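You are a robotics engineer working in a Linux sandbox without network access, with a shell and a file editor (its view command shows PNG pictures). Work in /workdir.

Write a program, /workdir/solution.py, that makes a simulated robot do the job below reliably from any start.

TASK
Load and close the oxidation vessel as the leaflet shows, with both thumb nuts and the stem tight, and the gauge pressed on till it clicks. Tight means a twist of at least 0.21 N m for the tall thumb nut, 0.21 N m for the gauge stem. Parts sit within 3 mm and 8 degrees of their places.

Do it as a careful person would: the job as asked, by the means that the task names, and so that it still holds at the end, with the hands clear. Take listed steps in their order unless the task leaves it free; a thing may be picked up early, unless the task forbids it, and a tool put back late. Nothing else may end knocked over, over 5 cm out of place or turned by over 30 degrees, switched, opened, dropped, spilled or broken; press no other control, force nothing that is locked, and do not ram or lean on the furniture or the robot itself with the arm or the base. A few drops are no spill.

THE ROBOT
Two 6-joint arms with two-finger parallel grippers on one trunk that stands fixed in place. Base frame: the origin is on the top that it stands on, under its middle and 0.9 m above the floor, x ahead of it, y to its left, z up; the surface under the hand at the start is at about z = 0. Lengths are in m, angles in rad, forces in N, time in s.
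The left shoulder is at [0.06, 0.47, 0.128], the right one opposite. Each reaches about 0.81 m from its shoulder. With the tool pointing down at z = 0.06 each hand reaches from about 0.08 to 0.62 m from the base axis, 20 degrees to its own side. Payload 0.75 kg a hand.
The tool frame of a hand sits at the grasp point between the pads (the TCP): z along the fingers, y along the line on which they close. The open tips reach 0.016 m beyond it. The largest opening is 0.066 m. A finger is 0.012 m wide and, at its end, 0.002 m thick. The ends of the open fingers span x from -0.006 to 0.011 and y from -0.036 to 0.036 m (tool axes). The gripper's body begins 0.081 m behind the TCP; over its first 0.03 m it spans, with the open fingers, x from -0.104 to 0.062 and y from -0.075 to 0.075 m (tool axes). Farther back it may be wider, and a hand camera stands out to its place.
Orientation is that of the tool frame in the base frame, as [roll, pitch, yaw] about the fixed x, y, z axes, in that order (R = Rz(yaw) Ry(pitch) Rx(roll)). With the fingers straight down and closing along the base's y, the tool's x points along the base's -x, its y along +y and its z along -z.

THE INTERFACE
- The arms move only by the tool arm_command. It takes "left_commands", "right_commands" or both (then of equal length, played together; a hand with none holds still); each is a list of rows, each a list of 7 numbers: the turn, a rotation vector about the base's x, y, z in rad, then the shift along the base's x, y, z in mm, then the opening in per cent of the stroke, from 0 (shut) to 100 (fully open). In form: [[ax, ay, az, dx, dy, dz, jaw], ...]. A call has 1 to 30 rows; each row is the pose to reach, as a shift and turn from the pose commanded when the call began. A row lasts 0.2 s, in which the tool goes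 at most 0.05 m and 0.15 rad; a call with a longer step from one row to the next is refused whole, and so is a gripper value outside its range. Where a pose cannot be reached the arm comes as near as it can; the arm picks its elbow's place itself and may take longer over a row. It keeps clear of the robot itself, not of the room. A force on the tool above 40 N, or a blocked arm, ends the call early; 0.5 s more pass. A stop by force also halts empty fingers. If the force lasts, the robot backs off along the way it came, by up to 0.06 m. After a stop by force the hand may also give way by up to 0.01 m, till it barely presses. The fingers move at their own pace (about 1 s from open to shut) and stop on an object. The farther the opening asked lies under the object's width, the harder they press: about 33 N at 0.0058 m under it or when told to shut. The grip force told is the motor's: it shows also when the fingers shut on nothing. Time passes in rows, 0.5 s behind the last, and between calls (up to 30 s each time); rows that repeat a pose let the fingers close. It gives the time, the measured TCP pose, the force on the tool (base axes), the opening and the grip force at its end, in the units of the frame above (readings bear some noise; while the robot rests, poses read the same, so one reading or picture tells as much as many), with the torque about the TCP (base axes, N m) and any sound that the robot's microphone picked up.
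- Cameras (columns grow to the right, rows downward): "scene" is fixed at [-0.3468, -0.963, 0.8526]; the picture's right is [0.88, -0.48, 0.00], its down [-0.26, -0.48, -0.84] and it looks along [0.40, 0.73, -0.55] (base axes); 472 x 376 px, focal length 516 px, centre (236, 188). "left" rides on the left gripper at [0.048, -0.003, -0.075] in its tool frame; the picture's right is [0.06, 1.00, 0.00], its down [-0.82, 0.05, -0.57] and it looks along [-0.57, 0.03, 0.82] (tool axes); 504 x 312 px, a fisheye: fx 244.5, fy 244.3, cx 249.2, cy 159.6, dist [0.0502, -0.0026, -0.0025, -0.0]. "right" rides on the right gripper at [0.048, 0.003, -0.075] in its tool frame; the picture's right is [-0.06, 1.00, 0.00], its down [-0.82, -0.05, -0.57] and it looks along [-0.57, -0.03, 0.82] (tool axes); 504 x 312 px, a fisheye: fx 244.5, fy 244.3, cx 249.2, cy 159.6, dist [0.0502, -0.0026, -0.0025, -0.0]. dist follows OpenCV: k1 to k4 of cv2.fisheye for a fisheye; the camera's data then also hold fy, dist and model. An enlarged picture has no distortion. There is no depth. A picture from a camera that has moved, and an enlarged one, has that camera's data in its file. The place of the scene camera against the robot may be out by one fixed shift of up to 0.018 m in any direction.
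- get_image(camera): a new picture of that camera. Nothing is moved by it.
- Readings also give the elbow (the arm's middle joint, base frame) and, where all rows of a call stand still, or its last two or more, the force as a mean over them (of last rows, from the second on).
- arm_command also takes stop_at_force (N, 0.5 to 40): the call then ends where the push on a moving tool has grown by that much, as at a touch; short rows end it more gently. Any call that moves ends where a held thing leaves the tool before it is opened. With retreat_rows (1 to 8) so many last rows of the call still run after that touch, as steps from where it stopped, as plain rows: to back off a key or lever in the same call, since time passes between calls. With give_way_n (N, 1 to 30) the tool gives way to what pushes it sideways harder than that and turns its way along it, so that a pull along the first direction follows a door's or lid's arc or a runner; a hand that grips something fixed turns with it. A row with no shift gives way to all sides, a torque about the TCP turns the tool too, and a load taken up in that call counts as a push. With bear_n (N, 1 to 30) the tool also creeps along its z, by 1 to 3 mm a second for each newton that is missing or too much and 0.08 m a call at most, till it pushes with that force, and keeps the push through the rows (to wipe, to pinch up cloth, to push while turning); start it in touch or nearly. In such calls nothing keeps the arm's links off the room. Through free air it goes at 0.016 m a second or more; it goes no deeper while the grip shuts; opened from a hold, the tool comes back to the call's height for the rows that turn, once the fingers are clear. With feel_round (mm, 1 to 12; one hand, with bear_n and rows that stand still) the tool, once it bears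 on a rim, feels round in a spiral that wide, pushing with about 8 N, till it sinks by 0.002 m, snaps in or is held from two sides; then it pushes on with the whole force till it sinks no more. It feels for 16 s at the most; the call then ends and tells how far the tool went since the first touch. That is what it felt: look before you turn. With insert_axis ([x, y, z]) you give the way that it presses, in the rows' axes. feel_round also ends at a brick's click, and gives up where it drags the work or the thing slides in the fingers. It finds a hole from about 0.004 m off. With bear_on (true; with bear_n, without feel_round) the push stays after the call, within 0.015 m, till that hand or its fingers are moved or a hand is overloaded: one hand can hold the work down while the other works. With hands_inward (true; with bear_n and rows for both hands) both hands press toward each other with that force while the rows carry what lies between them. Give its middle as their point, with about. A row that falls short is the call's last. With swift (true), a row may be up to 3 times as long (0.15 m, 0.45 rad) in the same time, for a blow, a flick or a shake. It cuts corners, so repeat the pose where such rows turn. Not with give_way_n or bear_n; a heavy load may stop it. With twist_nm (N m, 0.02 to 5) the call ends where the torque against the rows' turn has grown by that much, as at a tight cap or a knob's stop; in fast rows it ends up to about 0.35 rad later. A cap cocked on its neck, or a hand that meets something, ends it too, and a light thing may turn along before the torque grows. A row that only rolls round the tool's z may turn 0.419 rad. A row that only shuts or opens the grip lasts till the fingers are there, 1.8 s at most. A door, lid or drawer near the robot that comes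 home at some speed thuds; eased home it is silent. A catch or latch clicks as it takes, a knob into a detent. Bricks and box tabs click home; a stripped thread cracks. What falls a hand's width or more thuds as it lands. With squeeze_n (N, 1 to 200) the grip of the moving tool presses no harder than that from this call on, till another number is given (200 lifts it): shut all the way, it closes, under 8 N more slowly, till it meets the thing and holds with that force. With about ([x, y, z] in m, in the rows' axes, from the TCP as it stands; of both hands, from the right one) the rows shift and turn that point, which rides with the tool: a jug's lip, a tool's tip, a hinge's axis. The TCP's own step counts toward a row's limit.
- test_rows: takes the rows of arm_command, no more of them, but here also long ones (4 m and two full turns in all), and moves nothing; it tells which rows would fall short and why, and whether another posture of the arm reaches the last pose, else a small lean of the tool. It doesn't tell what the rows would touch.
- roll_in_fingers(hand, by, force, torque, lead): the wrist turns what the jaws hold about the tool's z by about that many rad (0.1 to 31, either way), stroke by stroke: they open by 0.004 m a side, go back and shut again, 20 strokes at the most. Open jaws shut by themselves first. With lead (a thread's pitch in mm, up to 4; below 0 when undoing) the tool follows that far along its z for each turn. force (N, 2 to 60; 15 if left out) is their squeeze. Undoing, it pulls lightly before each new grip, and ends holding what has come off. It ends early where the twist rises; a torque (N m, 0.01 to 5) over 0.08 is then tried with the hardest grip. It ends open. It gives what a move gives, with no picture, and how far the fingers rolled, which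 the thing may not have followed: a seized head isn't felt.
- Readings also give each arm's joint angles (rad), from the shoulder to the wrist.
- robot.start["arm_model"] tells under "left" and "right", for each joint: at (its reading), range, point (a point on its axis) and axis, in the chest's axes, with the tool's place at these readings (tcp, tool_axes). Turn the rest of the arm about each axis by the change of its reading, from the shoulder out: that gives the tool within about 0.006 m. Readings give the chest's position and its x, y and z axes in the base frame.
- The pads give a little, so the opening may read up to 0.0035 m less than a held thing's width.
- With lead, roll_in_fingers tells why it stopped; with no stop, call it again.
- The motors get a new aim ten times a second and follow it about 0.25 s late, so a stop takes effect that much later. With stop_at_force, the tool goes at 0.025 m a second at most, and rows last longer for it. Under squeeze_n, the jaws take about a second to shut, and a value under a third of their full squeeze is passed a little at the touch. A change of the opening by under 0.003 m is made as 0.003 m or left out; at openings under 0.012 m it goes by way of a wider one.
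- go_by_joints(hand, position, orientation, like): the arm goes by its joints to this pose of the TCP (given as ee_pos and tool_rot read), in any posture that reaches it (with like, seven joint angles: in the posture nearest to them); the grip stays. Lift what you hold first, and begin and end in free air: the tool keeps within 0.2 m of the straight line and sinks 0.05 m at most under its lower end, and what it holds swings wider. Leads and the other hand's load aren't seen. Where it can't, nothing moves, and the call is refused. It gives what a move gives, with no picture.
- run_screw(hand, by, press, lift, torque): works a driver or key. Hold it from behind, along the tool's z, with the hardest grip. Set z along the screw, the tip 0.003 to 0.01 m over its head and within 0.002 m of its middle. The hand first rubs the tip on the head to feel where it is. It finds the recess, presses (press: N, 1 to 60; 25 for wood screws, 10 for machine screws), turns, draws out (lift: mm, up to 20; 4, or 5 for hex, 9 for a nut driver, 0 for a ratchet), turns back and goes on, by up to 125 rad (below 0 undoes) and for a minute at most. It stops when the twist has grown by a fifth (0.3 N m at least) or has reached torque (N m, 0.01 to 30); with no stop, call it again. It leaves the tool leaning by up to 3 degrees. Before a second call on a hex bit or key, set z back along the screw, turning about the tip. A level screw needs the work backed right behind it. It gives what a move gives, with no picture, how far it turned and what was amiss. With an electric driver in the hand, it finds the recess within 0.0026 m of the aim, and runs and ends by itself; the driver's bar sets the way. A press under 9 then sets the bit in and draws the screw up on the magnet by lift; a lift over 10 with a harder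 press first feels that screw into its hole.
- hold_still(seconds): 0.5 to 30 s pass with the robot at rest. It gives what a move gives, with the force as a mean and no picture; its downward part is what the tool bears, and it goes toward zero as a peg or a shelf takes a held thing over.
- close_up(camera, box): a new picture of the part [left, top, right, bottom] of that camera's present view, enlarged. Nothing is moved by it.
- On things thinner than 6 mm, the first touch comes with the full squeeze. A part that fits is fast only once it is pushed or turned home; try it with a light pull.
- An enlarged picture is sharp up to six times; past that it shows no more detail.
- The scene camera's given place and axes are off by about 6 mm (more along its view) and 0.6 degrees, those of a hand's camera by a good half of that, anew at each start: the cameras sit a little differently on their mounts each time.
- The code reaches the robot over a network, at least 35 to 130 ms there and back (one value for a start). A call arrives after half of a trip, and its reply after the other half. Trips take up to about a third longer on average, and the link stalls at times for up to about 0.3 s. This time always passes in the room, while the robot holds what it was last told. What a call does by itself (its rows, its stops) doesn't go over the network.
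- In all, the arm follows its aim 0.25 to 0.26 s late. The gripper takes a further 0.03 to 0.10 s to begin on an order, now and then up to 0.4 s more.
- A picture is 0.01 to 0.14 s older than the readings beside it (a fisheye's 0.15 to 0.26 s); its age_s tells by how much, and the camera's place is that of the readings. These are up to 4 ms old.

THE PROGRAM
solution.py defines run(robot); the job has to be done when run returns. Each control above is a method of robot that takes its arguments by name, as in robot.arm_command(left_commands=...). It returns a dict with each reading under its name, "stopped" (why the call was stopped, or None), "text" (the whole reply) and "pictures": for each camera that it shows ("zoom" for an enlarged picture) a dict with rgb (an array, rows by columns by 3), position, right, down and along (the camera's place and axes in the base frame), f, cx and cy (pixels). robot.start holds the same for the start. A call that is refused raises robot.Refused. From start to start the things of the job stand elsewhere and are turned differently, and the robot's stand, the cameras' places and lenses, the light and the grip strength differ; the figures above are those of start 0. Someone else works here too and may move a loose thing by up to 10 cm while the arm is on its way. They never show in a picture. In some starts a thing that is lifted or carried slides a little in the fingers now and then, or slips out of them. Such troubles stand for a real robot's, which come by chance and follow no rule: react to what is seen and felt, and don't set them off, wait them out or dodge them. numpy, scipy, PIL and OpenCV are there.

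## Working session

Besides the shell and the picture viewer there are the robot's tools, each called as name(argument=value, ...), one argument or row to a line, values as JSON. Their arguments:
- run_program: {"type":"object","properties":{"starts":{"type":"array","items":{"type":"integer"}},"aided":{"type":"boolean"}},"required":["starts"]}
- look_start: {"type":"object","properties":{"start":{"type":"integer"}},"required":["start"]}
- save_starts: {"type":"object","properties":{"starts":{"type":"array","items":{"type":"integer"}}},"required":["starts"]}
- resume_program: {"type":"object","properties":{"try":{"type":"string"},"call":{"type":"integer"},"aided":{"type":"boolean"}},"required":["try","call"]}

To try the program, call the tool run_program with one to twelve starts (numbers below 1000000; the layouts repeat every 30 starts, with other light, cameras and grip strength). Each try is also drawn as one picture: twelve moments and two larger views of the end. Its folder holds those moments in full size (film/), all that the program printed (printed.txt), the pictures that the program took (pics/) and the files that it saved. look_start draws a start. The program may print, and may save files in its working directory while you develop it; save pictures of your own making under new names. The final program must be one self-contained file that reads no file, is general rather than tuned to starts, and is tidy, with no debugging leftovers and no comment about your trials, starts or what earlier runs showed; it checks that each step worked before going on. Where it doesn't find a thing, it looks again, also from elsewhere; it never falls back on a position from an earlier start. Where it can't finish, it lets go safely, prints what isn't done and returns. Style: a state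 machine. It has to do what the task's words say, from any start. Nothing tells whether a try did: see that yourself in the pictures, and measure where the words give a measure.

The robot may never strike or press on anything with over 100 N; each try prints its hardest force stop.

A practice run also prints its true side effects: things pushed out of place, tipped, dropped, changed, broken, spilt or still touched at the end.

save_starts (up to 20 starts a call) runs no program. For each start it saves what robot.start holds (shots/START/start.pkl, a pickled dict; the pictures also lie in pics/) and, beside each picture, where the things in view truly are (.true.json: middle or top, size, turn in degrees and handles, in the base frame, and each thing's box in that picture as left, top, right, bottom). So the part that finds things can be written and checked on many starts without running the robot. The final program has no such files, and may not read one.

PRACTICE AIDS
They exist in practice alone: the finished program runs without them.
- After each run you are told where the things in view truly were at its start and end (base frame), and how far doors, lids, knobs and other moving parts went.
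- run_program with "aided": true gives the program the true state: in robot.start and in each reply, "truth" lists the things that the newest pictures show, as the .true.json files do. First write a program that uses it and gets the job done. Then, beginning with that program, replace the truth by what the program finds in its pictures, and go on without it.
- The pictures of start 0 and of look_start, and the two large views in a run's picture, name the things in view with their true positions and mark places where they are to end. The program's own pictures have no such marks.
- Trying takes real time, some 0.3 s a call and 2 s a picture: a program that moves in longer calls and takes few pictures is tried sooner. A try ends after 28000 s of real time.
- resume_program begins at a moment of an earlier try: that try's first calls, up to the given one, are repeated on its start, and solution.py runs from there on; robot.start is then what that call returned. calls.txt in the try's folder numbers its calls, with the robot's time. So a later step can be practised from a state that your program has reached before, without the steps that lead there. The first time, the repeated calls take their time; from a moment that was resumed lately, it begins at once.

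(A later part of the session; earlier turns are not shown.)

View /workdir/view/m.png

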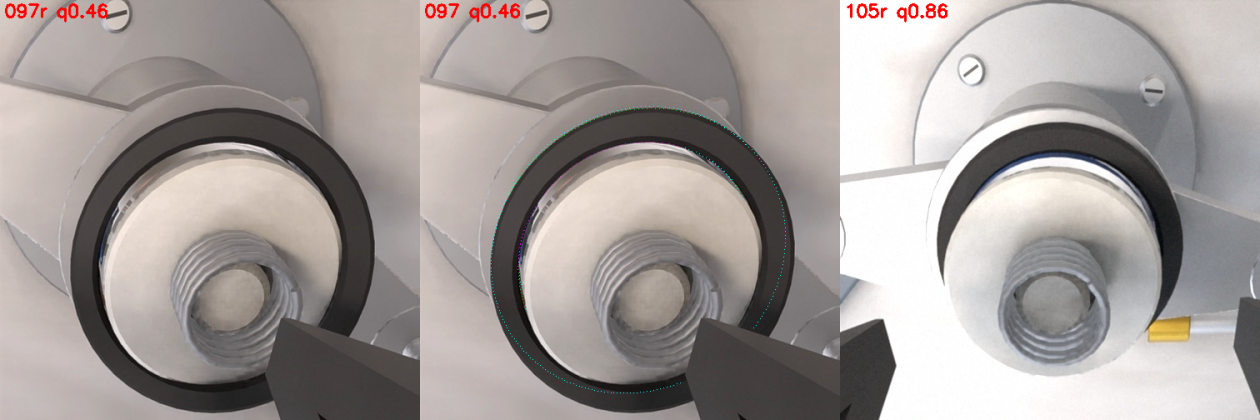

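```bash
cd /workdir; wc -l src/*; cat src/00_head.py src/10_shape.py src/20_vision.py
```

```text
   99 src/00_head.py
  131 src/10_shape.py
  237 src/20_vision.py
  270 src/30_arm.py
  127 src/40_room.py
   96 src/45_parts.py
   23 src/50_survey.py
  103 src/55_find.py
  184 src/60_scene.py
  166 src/70_plan.py
  387 src/80_job.py
 1823 total
"""Loads and closes the oxidation vessel.

The hand cameras find every part by fitting its known shape to the edges in a
picture. The arms are calibrated against the finger tips and the bolted-down
vessel. A state machine then takes the parts one by one, in the leaflet's
order, through find, grasp, place and check.

Lengths are in metres, except in the shape tables, which are in millimetres.
"""
import collections
import functools
import itertools

import cv2
import numpy as np
from scipy.optimize import least_squares
from scipy.spatial.transform import Rotation

MM = 0.001
UP = np.array([0.0, 0.0, 1.0])


# ---------------------------------------------------------------- geometry

def turn(vector):
    """Rotation matrix of a rotation vector."""
    return cv2.Rodrigues(np.asarray(vector, float))[0]


def turn_vector(matrix):
    return Rotation.from_matrix(matrix).as_rotvec()


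def unit(v):
    return v / (np.linalg.norm(v, axis=-1, keepdims=True) + 1e-12)


def wrap(angle, period=2 * np.pi):
    return (angle + period / 2) % period - period / 2


def swing(a, b):
    """Shortest rotation that takes direction a to direction b."""
    axis = np.cross(a, b)
    return turn(unit(axis) * np.arctan2(np.linalg.norm(axis), a @ b))


class Pose:
    """A place p and an orientation R."""

    def __init__(self, p=(0, 0, 0), R=None):
        self.p = np.array(p, float)
        self.R = np.eye(3) if R is None else np.array(R, float)

    def __matmul__(self, other):
        return Pose(self.at(other.p), self.R @ other.R)

    def at(self, points):
        """Points of this frame, in the outer frame."""
        return np.asarray(points) @ self.R.T + self.p

    def local(self, points):
        """Points of the outer frame, in this frame."""
        return (np.asarray(points) - self.p) @ self.R

    def inverse(self):
        return Pose(-self.p @ self.R, self.R.T)

    def moved(self, shift, spin=(0, 0, 0), about=None):
        """This pose turned about a point (its own by default), then shifted."""
        about = self.p if about is None else about
        S = turn(spin)
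        return Pose(about + S @ (self.p - about) + shift, S @ self.R)

    def up(self, height):
        return Pose(self.p + height * UP, self.R)

    @property
    def axis(self):
        return self.R[:, 2]

    @property
    def yaw(self):
        return np.arctan2(self.R[1, 0] - self.R[0, 1], self.R[0, 0] + self.R[1, 1])

    @property
    def lean(self):
        return np.arccos(np.clip(self.R[2, 2], -1, 1))


def upright(p, yaw=0.0):
    return Pose(p, turn(yaw * UP))


def hand_turn(yaw, tilt=0.0, roll=0.0):
    """Fingers down, camera facing the heading yaw; a positive tilt raises the camera."""
    return turn(yaw * UP) @ np.diag([-1.0, 1.0, -1.0]) @ turn([0, tilt, 0]) @ turn([roll, 0, 0])


# ------------------------------------------------------------------ shapes

PLAIN, WARM, BLUE, BLACK, WHITE, DULL, SHINY, CLEAR = range(8)
WARMTH = np.array([0, 1, -1, 0, 0, 0, 0])
DARKNESS = np.array([0, 0, 0, 1, 0, 0, 0])
# For each colour, against the table's: the least brightness and warmth, and the most.
LOOKS = np.array([[[0.45, -0.07], [3, 0.07]], [[0, 0.15], [3, 1]], [[0.2, -1], [0.88, -0.02]],
                  [[0, -0.07], [0.38, 0.07]], [[0.9, -0.02], [3, 0.05]], [[0.42, -0.04], [0.74, 0.04]],
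                  [[0.72, -0.07], [3, 0.05]]])


def body(colour, *profile, at=(0, 0), edges=True):
    """A solid of revolution: its outline as radius, height, radius, height, ..."""
    return colour, np.reshape(profile, (-1, 2)) * MM, np.array(at) * MM, edges


class Shape:
    """A part made of solids of revolution whose axes run along its z."""

    def __init__(self, *bodies):
        self.bodies = bodies
        faces, rims, sides, drums = [], [], [], []
        for colour, outline, (x, y), edges in bodies:
            for (r0, z0), (r1, z1) in zip(outline, outline[1:]):
                faces.append((x, y, r0, z0, r1, z1 + 1e-6 * (z0 == z1), colour))
                if r0 == r1 and z1 > z0:
                    drums.append((x, y, r0, z0, z1 + 1.5 * MM * (z1 - z0 > 4 * MM)))
                    if edges and z1 - z0 > 3 * MM:
                        sides.append((x, y, r0, z0, z1))
            rims += [(x, y, r, z) for r, z in outline if edges and r > 0]
        self.faces = np.array([face for face in faces if face[-1] != CLEAR])
        self.drums = np.array(drums)
        self.rims = np.array(sorted(set(rims))).reshape(-1, 4)
        self.sides = np.array(sides).reshape(-1, 5)
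        x, y, r0, z0, r1, z1, colour = np.array(faces).T
        self.warm_share = np.average(colour == WARM, weights=(r0 + r1) * np.hypot(r1 - r0, z1 - z0))
        self.height = max(z0.max(), z1.max())
        self.radius = (np.hypot(x, y) + np.maximum(r0, r1)).max()
        self.middle = np.array([0, 0, self.height / 2])
        self.size = np.hypot(self.radius, self.height / 2)

    def plus(self, other, pose):
        """This part with another one fixed to it, upright at the given pose."""
        return Shape(*self.bodies, *[(colour, outline + [0, pose.p[2]], pose.at([*at, 0])[:2], edges)
                                     for colour, outline, at, edges in other.bodies])

    def distance(self, points):
        """How far each point lies outside the part."""
        x, y, r, z0, z1 = self.drums.T
        px, py, pz = points.T[:, :, None]
        out, over = np.hypot(px - x, py - y) - r, np.maximum(z0 - pz, pz - z1)
        return (np.hypot(np.maximum(out, 0), np.maximum(over, 0)) + np.minimum(np.maximum(out, over), 0)).min(1)

    def skin(self):
        """A few points all over the part."""
        a = np.linspace(0, 2 * np.pi, 10, endpoint=False)
        return np.vstack([np.c_[x + r * np.cos(a), y + r * np.sin(a), np.full(10, z)]
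                          for x, y, r, z0, z1 in self.drums for z in (z0, z1)])

    def edges(self, eye, step):
        """Points on the rims and outlines as seen from eye, and their directions."""
        points, along = [], []
        for x, y, r, z in self.rims:
            count = max(10, int(2 * np.pi * r / step))
            a = 2 * np.pi * (np.arange(count) + 0.5) / count
            points.append(np.c_[x + r * np.cos(a), y + r * np.sin(a), np.full(count, z)])
            along.append(np.c_[-np.sin(a), np.cos(a), np.zeros(count)])
        for x, y, r, z0, z1 in self.sides:
            away = np.hypot(eye[0] - x, eye[1] - y)
            if away > 1.05 * r:
                count = max(3, int((z1 - z0) / step))
                z = z0 + (z1 - z0) * (np.arange(count) + 0.5) / count
                for side in (1, -1):
                    a = np.arctan2(eye[1] - y, eye[0] - x) + side * np.arccos(r / away)
                    points.append(np.c_[np.full(count, x + r * np.cos(a)),
                                        np.full(count, y + r * np.sin(a)), z])
                    along.append(np.tile(UP, (count, 1)))
        return np.vstack(points), np.vstack(along)

    def cast(self, eye, rays):
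        """How far each ray from eye runs till it meets the part, and the colour there."""
        x, y, r0, z0, r1, z1, colour = self.faces.T
        slope = (r1 - r0) / (z1 - z0)
        dx, dy, dz = rays.T[:, :, None]
        ex, ey, er, dr = eye[0] - x, eye[1] - y, r0 + slope * (eye[2] - z0), slope * dz
        a = dx * dx + dy * dy - dr * dr
        b = ex * dx + ey * dy - er * dr
        square = (er * dx - ex * dr) ** 2 + (er * dy - ey * dr) ** 2 - (ex * dy - ey * dx) ** 2
        root = np.sqrt(np.maximum(square, 0))
        depth = np.full(a.shape, np.inf)
        for t in ((-b - root) / a, (-b + root) / a):
            share = (eye[2] + t * dz - z0) / (z1 - z0)
            depth = np.where((square > 0) & (t > 0) & (share >= 0) & (share <= 1) & (t < depth), t, depth)
        nearest = depth.min(1)
        return nearest, np.where(np.isfinite(nearest), colour[depth.argmin(1)], PLAIN).astype(int)


def washer(colour, inner, outer, thick, at=(0, 0)):
    return body(colour, inner, 0, outer, 0, outer, thick, inner, thick, inner, 0, at=at)


def ears(bottom, top):
    """The tapered arms from the middle out to the studs; they only hide what is behind them."""
    return [body(PLAIN, 0, bottom, r, bottom, r, top, 0, top, at=(side * x, 0), edges=False)
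            for side in (1, -1) for x, r in ((38, 13), (50, 10.5))]


STUD = 62
VESSEL = Shape(
    body(PLAIN, 51.8, 0, 51.8, 7.2, 30, 7.2, 30, 80),
    body(PLAIN, 30, 80, 30.9, 80, 30.9, 87.9, 24.9, 87.9, 23.7, 86.7, 23.7, 20, 0, 20),
    *[body(PLAIN, 0, 78, 11.8, 78, 11.8, 87.9, 3.8, 87.9, 3.8, 110, 0, 110, at=(x, 0)) for x in (STUD, -STUD)],
    *[body(PLAIN, 4.1, 7.2, 4.1, 9.4, 0, 9.4, at=at) for at in itertools.product((30.5, -30.5), repeat=2)],
    *ears(81, 87))
LINER = Shape(body(BLUE, 23.1, 71.7, 23.1, 77.4), body(CLEAR, 23, 0, 23, 84, 20.5, 84))
COIL = Shape(body(WARM, 16.3, 1, 18.8, 1, 18.8, 73, 16.3, 73, 16.3, 1))
COVER = Shape(body(WHITE, 0, 0, 20, 0, 20, 3.2, edges=False),
              body(WHITE, 0, 3.2, 23, 3.2, 23, 8, 22, 9, 7.5, 9, 7.5, 15.5, 6, 17, 0, 17))
SPRING = Shape(body(DULL, 8.9, 1.5, 10.6, 1.5, 10.6, 14.5, 8.9, 14.5, 8.9, 1.5))
RING = Shape(washer(BLACK, 23.8, 29.5, 3))
HEAD = Shape(body(PLAIN, 0, 0, 31, 0, 31, 8, 28, 8, 28, 38, 26, 40, 4.7, 40, 4.7, 49.3, 4, 50, 0, 50),
             *[washer(PLAIN, 4.72, 12, 8, at=(x, 0)) for x in (STUD, -STUD)], *ears(0, 7.5))
WASHER = Shape(washer(SHINY, 4.8, 10, 2))
NUT = Shape(body(WARM, 4.2, 20, 4.2, 1, 5.4, 0, 7.8, 0, 7.8, 26.2),
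            body(BLACK, 7.8, 26.2, 13.9, 26.2, 13.9, 38.6, 12.5, 40, 0, 40))
GASKET = Shape(washer(WARM, 5.4, 12, 2))
STEM = Shape(body(DULL, 0, 0, 13.8, 0, 13.8, 16, 6, 16, 6, 44),
             body(WARM, 6, 44, 9.25, 44, 9.25, 60, 8.3, 61, 5.5, 61, 4.1, 59.5, 4.1, 49))
GAUGE = Shape(body(WARM, 0, 0, 3.1, 0, 3.7, 0.6, 3.7, 10.9, 8.6, 10.9, 8.6, 18.2),
              body(PLAIN, 8.6, 18.2, 24.2, 18.2, 26, 20, 26, 37.3, 23.5, 38.5),
              body(WHITE, 23.5, 38.5, 0, 38.5), body(BLACK, 1.85, 38.5, 1.85, 39, 0, 39))
# ------------------------------------------------------------------ vision

BORDER = 56


class View:
    """An undistorted picture, the camera's pose, and where the fingers hide it."""

    def __init__(self, picture, camera, fingers=()):
        self.rgb, self.camera, self.f = picture["rgb"], camera, picture["f"]
        self.centre = np.array([picture["cx"], picture["cy"]]) - 0.5
        rgb = cv2.GaussianBlur(self.rgb.astype(np.float32), (0, 0), 0.8)
        tone = np.sqrt(rgb * 255 + 400)
        warmth = 200 * (rgb[..., 0] - rgb[..., 2]) / (rgb[..., 0] + rgb[..., 2] + 40)
        self.layers = np.dstack([tone, warmth])
        self.free = np.zeros(rgb.shape[:2], np.uint8)
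        self.free[7:-7, 7:-7] = 1
        self.slopes = {}
        for corners in fingers:
            self.hide(corners)

    def hide(self, corners):
        """Leaves out of account what the solid with these corners covers."""
        hull = cv2.convexHull(np.round(self.pixel(corners)).astype(np.int32))
        cv2.fillConvexPoly(self.free, hull, 0)
        cv2.polylines(self.free, [hull], True, 0, 7)
        self.slopes = {}

    def paint(self):
        """Brightness and warmth of each pixel, against the table's."""
        some = self.rgb[self.free > 0][::20].astype(np.float32)
        ranked = some[np.argsort(some.sum(1))]
        rgb = self.rgb / (np.median(ranked[int(0.45 * len(some)):int(0.85 * len(some))], 0) + 1)
        return np.dstack([rgb.mean(2), (rgb[..., 0] - rgb[..., 2]) / (rgb[..., 0] + rgb[..., 2] + 0.2)])

    def pixel(self, points):
        v = self.camera.local(points)
        return self.centre + self.f * v[..., :2] / np.maximum(v[..., 2:], 0.005)

    def ray(self, pixels):
        a = (np.asarray(pixels, float) - self.centre) / self.f
        return unit(np.concatenate([a, np.ones(a.shape[:-1] + (1,))], -1) @ self.camera.R.T)

    def on_level(self, pixels, height):
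        ray = self.ray(pixels)
        return self.camera.p + ray * (height - self.camera.p[2]) / ray[..., 2:]

    def sees(self, pixels):
        i = np.clip(np.round(pixels), 0, np.array(self.free.shape[::-1]) - 1).astype(int)
        return self.free[i[..., 1], i[..., 0]] > 0

    def sample(self, pixels):
        grid = np.asarray(pixels, np.float32)
        return cv2.remap(self.layers, grid[..., 0], grid[..., 1], cv2.INTER_LINEAR,
                         borderMode=cv2.BORDER_REPLICATE)

    def edge_maps(self, shrink):
        if shrink not in self.slopes:
            small = cv2.resize(self.layers, None, fx=1 / shrink, fy=1 / shrink, interpolation=cv2.INTER_AREA)
            free = cv2.resize(self.free, small.shape[1::-1], interpolation=cv2.INTER_NEAREST)
            maps = cv2.GaussianBlur(edge_maps(small) * free[..., None], (0, 0), 1.0)
            self.slopes[shrink] = cv2.copyMakeBorder(maps, *[BORDER] * 4, cv2.BORDER_CONSTANT)
        return self.slopes[shrink]


def edge_maps(layers):
    """Six maps: edge direction (as a double angle), rise of warmth, rise of brightness."""
    gx, gy = (cv2.Sobel(layers, cv2.CV_32F, *order) / 8 for order in ((1, 0), (0, 1)))
    xx, xy, yy = ((a[..., :3] * b[..., :3]).mean(2) for a, b in ((gx, gx), (gx, gy), (gy, gy)))
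    plain = 1 / (xx + yy + 3.0 ** 2)
    warm = 1 / np.sqrt(gx[..., 3] ** 2 + gy[..., 3] ** 2 + 8.0 ** 2)
    lx, ly = gx[..., :3].mean(2), gy[..., :3].mean(2)
    light = 1 / np.sqrt(lx ** 2 + ly ** 2 + 10.0 ** 2)
    return np.dstack([(xx - yy) * plain, 2 * xy * plain, gx[..., 3] * warm, gy[..., 3] * warm,
                      lx * light, ly * light])


class Outline:
    """The edges that a shape should show in a view, with the colour step across each."""

    def __init__(self, view, shape, pose, others=(), spacing=4.0, margin=0):
        eye = view.camera.p
        grain = np.linalg.norm(pose.at(shape.middle) - eye) / view.f
        local, along = shape.edges(pose.local(eye), spacing * grain)
        points = pose.at(local)
        pixels = view.pixel(points)
        along = unit(view.pixel(pose.at(local + 1e-4 * along)) - pixels)
        normal = np.c_[along[:, 1], -along[:, 0]]
        keep = (abs(pixels - 252) < 252 + margin).all(1) if margin else view.sees(pixels)
        local, points, pixels, normal = local[keep], points[keep], pixels[keep], normal[keep]
        rays = view.ray(np.vstack([pixels + 0.8 * normal, pixels - 0.8 * normal]))
        depth, colour = shape.cast(pose.local(eye), rays @ pose.R)
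        for other, place in others:
            nearer, its = other.cast(place.local(eye), rays @ place.R)
            depth, colour = np.minimum(depth, nearer), np.where(nearer < depth, its, colour)
        depth, colour = depth.reshape(2, -1), colour.reshape(2, -1)
        keep = depth.max(0) > np.linalg.norm(points - eye, axis=1) - 0.4 * MM - 1.5 * grain
        self.local, self.pixels, self.normal = local[keep], pixels[keep], normal[keep]
        self.warm = np.sign(WARMTH[colour[0]] - WARMTH[colour[1]])[keep]
        self.light = (DARKNESS[colour[1]] - DARKNESS[colour[0]])[keep] * (self.warm == 0)
        self.weight = np.where((self.warm != 0) | (self.light != 0), 2.0, 1.0)

    def weights(self):
        """What each point wants to see in the six edge maps."""
        nx, ny = self.normal.T
        return np.c_[nx * nx - ny * ny, 2 * nx * ny, 2 * self.warm[:, None] * self.normal,
                     1.5 * self.light[:, None] * self.normal].astype(np.float32)

    def best_shift(self, view, reach):
        """The shift in the picture, of up to reach pixels, that lays most points on edges."""
        shrink = 2 if reach < 70 else 3
        w = int(reach / shrink) + 1
        maps = view.edge_maps(shrink)
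        skip = 1 + len(self.pixels) // 160
        total = np.zeros((2 * w + 1, 2 * w + 1), np.float32)
        corners = np.floor((self.pixels[::skip] + 0.5) / shrink).astype(int) + BORDER - w
        for (x, y), wants in zip(corners, self.weights()[::skip]):
            total += maps[y:y + 2 * w + 1, x:x + 2 * w + 1] @ wants
        y, x = np.unravel_index(total.argmax(), total.shape)
        return (np.array([x, y]) - w) * shrink, total.max() / self.weight[::skip].sum()


def nearest_edges(view, pixels, normal, warm, light, reach):
    """For each point, how far along its normal the likeliest edge lies, and how clear it is."""
    steps = np.arange(-reach - 1, reach + 1.01, 0.5)
    line = pixels[:, None] + normal[:, None] * steps[:, None]
    aside = 1.3 * np.c_[-normal[:, 1], normal[:, 0]][:, None]
    values = sum(view.sample(line + k * aside) for k in (-1, 0, 1)) / 3
    rise, steps = values[:, 2:] - values[:, :-2], steps[1:-1]
    plain = np.linalg.norm(rise[..., :3], axis=2) / np.sqrt(3)
    signed = np.maximum(0.7 * warm[:, None] * rise[..., 3] + 0.6 * light[:, None] * rise[..., :3].mean(2), 0)
    strength = np.where(((warm != 0) | (light != 0))[:, None], signed + 0.1 * plain, plain)
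    peak = np.zeros_like(strength)
    inner = strength[:, 1:-1]
    peak[:, 1:-1] = inner * ((inner >= strength[:, :-2]) & (inner > strength[:, 2:]))
    best = (peak / (peak + 8) * np.exp(-0.5 * (steps / (0.6 * reach)) ** 2)).argmax(1).clip(1, len(steps) - 2)
    rows = np.arange(len(pixels))
    a, b, c = (strength[rows, best + k] for k in (-1, 0, 1))
    offset = steps[best] + 0.5 * np.clip(0.5 * (a - c) / (a - 2 * b + c - 1e-9), -1, 1)
    return offset, np.clip((peak[rows, best] - 1.2) / 4, 0, 1)


class Fit:
    """A shape's pose in a view. quality is the share of its edges that were found."""

    def __init__(self, pose, quality=0.0, count=0, cost=0.0):
        self.pose, self.quality, self.count, self.cost = pose, quality, count, cost


def refine(view, shape, pose, guess, stiffness, others, reaches):
    """Moves a pose onto the nearest edges; stiffness ties it to the guess."""
    pivot = guess.at(shape.middle)
    for reach in reaches:
        seen = Outline(view, shape, pose, others)
        if len(seen.pixels) < 12:
            return Fit(guess)
        offset, clear = nearest_edges(view, seen.pixels, seen.normal, seen.warm, seen.light, reach)
        target = seen.pixels + seen.normal * offset[:, None]
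        for _ in range(3):
            points, middle = pose.at(seen.local), pose.at(shape.middle)
            v = view.camera.local(points)
            miss = ((view.pixel(points) - target) * seen.normal).sum(1)
            pull = np.c_[seen.normal, -(seen.normal * v[:, :2]).sum(1) / v[:, 2]] * (view.f / v[:, 2:])
            pull = pull @ view.camera.R.T
            J = np.c_[pull, np.cross(points - middle, pull)]
            w = 0.15 * clear * seen.weight / (1 + (miss / max(0.5, reach / 4)) ** 2)
            off = np.r_[middle - pivot, turn_vector(pose.R @ guess.R.T)]
            step = -np.linalg.solve(J.T @ (J * w[:, None]) + stiffness, J.T @ (w * miss) + stiffness @ off)
            pose = pose.moved(step[:3], step[3:], middle)
    found = clear * np.exp(-0.5 * (miss / (0.6 + view.f / 3000)) ** 2)
    return Fit(pose, found @ seen.weight / seen.weight.sum(), len(found), off @ stiffness @ off)


def spread(shift, spin, axes=np.eye(3)):
    """Stiffness of a guess that is good to so many metres and radians along the given axes."""
    out = np.zeros((6, 6))
    out[:3, :3] = axes @ np.diag(np.broadcast_to(shift, 3) ** -2.0) @ axes.T
    out[3:, 3:] = axes @ np.diag(np.broadcast_to(spin, 3) ** -2.0) @ axes.T
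    return out


def slide(view, shape, pose, stiffness, others):
    """Slides a pose across the view to where its outline lies best on edges; gives a score and that pose."""
    middle, eye = pose.at(shape.middle), view.camera.p
    seen = Outline(view, shape, pose, others, 6.0)
    if len(seen.pixels) < 10:
        return 0.0, pose
    across = np.eye(3) - np.outer(unit(middle - eye), unit(middle - eye))
    doubt = np.sqrt(np.linalg.eigvalsh(across @ np.linalg.inv(stiffness)[:3, :3] @ across)[-1])
    shift, score = seen.best_shift(view, np.clip(2.5 * doubt * view.f / np.linalg.norm(middle - eye), 4, 150))
    ray = view.ray(view.pixel(middle) + shift)
    length = (ray @ stiffness[:3, :3] @ (middle - eye)) / (ray @ stiffness[:3, :3] @ ray)
    return score, pose.moved(eye + ray * length - middle)


def fit(view, shape, guesses, stiffness, others=(), tries=4):
    """The pose near one of the guesses at which the shape best matches the view."""
    if len(guesses) > 5:
        guesses = sorted(guesses, key=lambda guess: -slide(view, shape, guess, stiffness, others)[0])[:5]
    starts = []
    for guess in guesses:
        sight = guess.at(shape.middle) - view.camera.p
        distance, way = np.linalg.norm(sight), unit(sight)
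        deep = 1 / np.sqrt(way @ stiffness[:3, :3] @ way)
        notch = 2.5 * distance ** 2 / (view.f * shape.size)
        notches = min(4, int(2.2 * deep / notch))
        starts += [(*slide(view, shape, guess.moved(way * k * max(notch, 0.5 * deep)), stiffness, others), guess)
                   for k in range(-notches, notches + 1)]
    starts.sort(key=lambda start: -start[0])
    fits = [refine(view, shape, pose, guess, stiffness, others, (6, 4, 3, 2, 2)) for _, pose, guess in starts[:tries]]
    return max(fits, key=lambda found: found.quality - 0.002 * found.cost)


def fit_anyhow(view, shape, guess, stiffness, wilder, looser, others):
    """Fits a shape where it is expected, unless one of the wilder guesses suits the view clearly better."""
    found = fit(view, shape, [guess], stiffness, others)
    other = fit(view, shape, wilder, looser, others, tries=8) if found.quality < 0.64 else found
    return other if other.quality > 1.25 * found.quality else found


def likeness(view, shape, pose, others=()):
    """How well the picture's colours suit the shape's, from 0 to 1."""
    outline = view.pixel(pose.at(shape.skin()))
    pixels = np.stack(np.meshgrid(*np.linspace(outline.min(0), outline.max(0), 36).T), -1).reshape(-1, 2)
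    pixels = pixels[view.sees(pixels)]
    rays, eye = view.ray(pixels), view.camera.p
    depth, colour = shape.cast(pose.local(eye), rays @ pose.R)
    for other, place in others:
        depth[other.cast(place.local(eye), rays @ place.R)[0] < depth] = np.inf
    seen, colour = view.paint[tuple(pixels[depth < np.inf].round().astype(int).T[::-1])], colour[depth < np.inf]
    suits = 1.0
    for one in np.flatnonzero(np.bincount(colour) > max(6, 0.06 * len(colour))):
        middle = np.median(seen[colour == one], 0)
        off = (middle - np.clip(middle, *LOOKS[one])) / [0.1, 0.04]
        suits /= 1 + off @ off
    return suits
```

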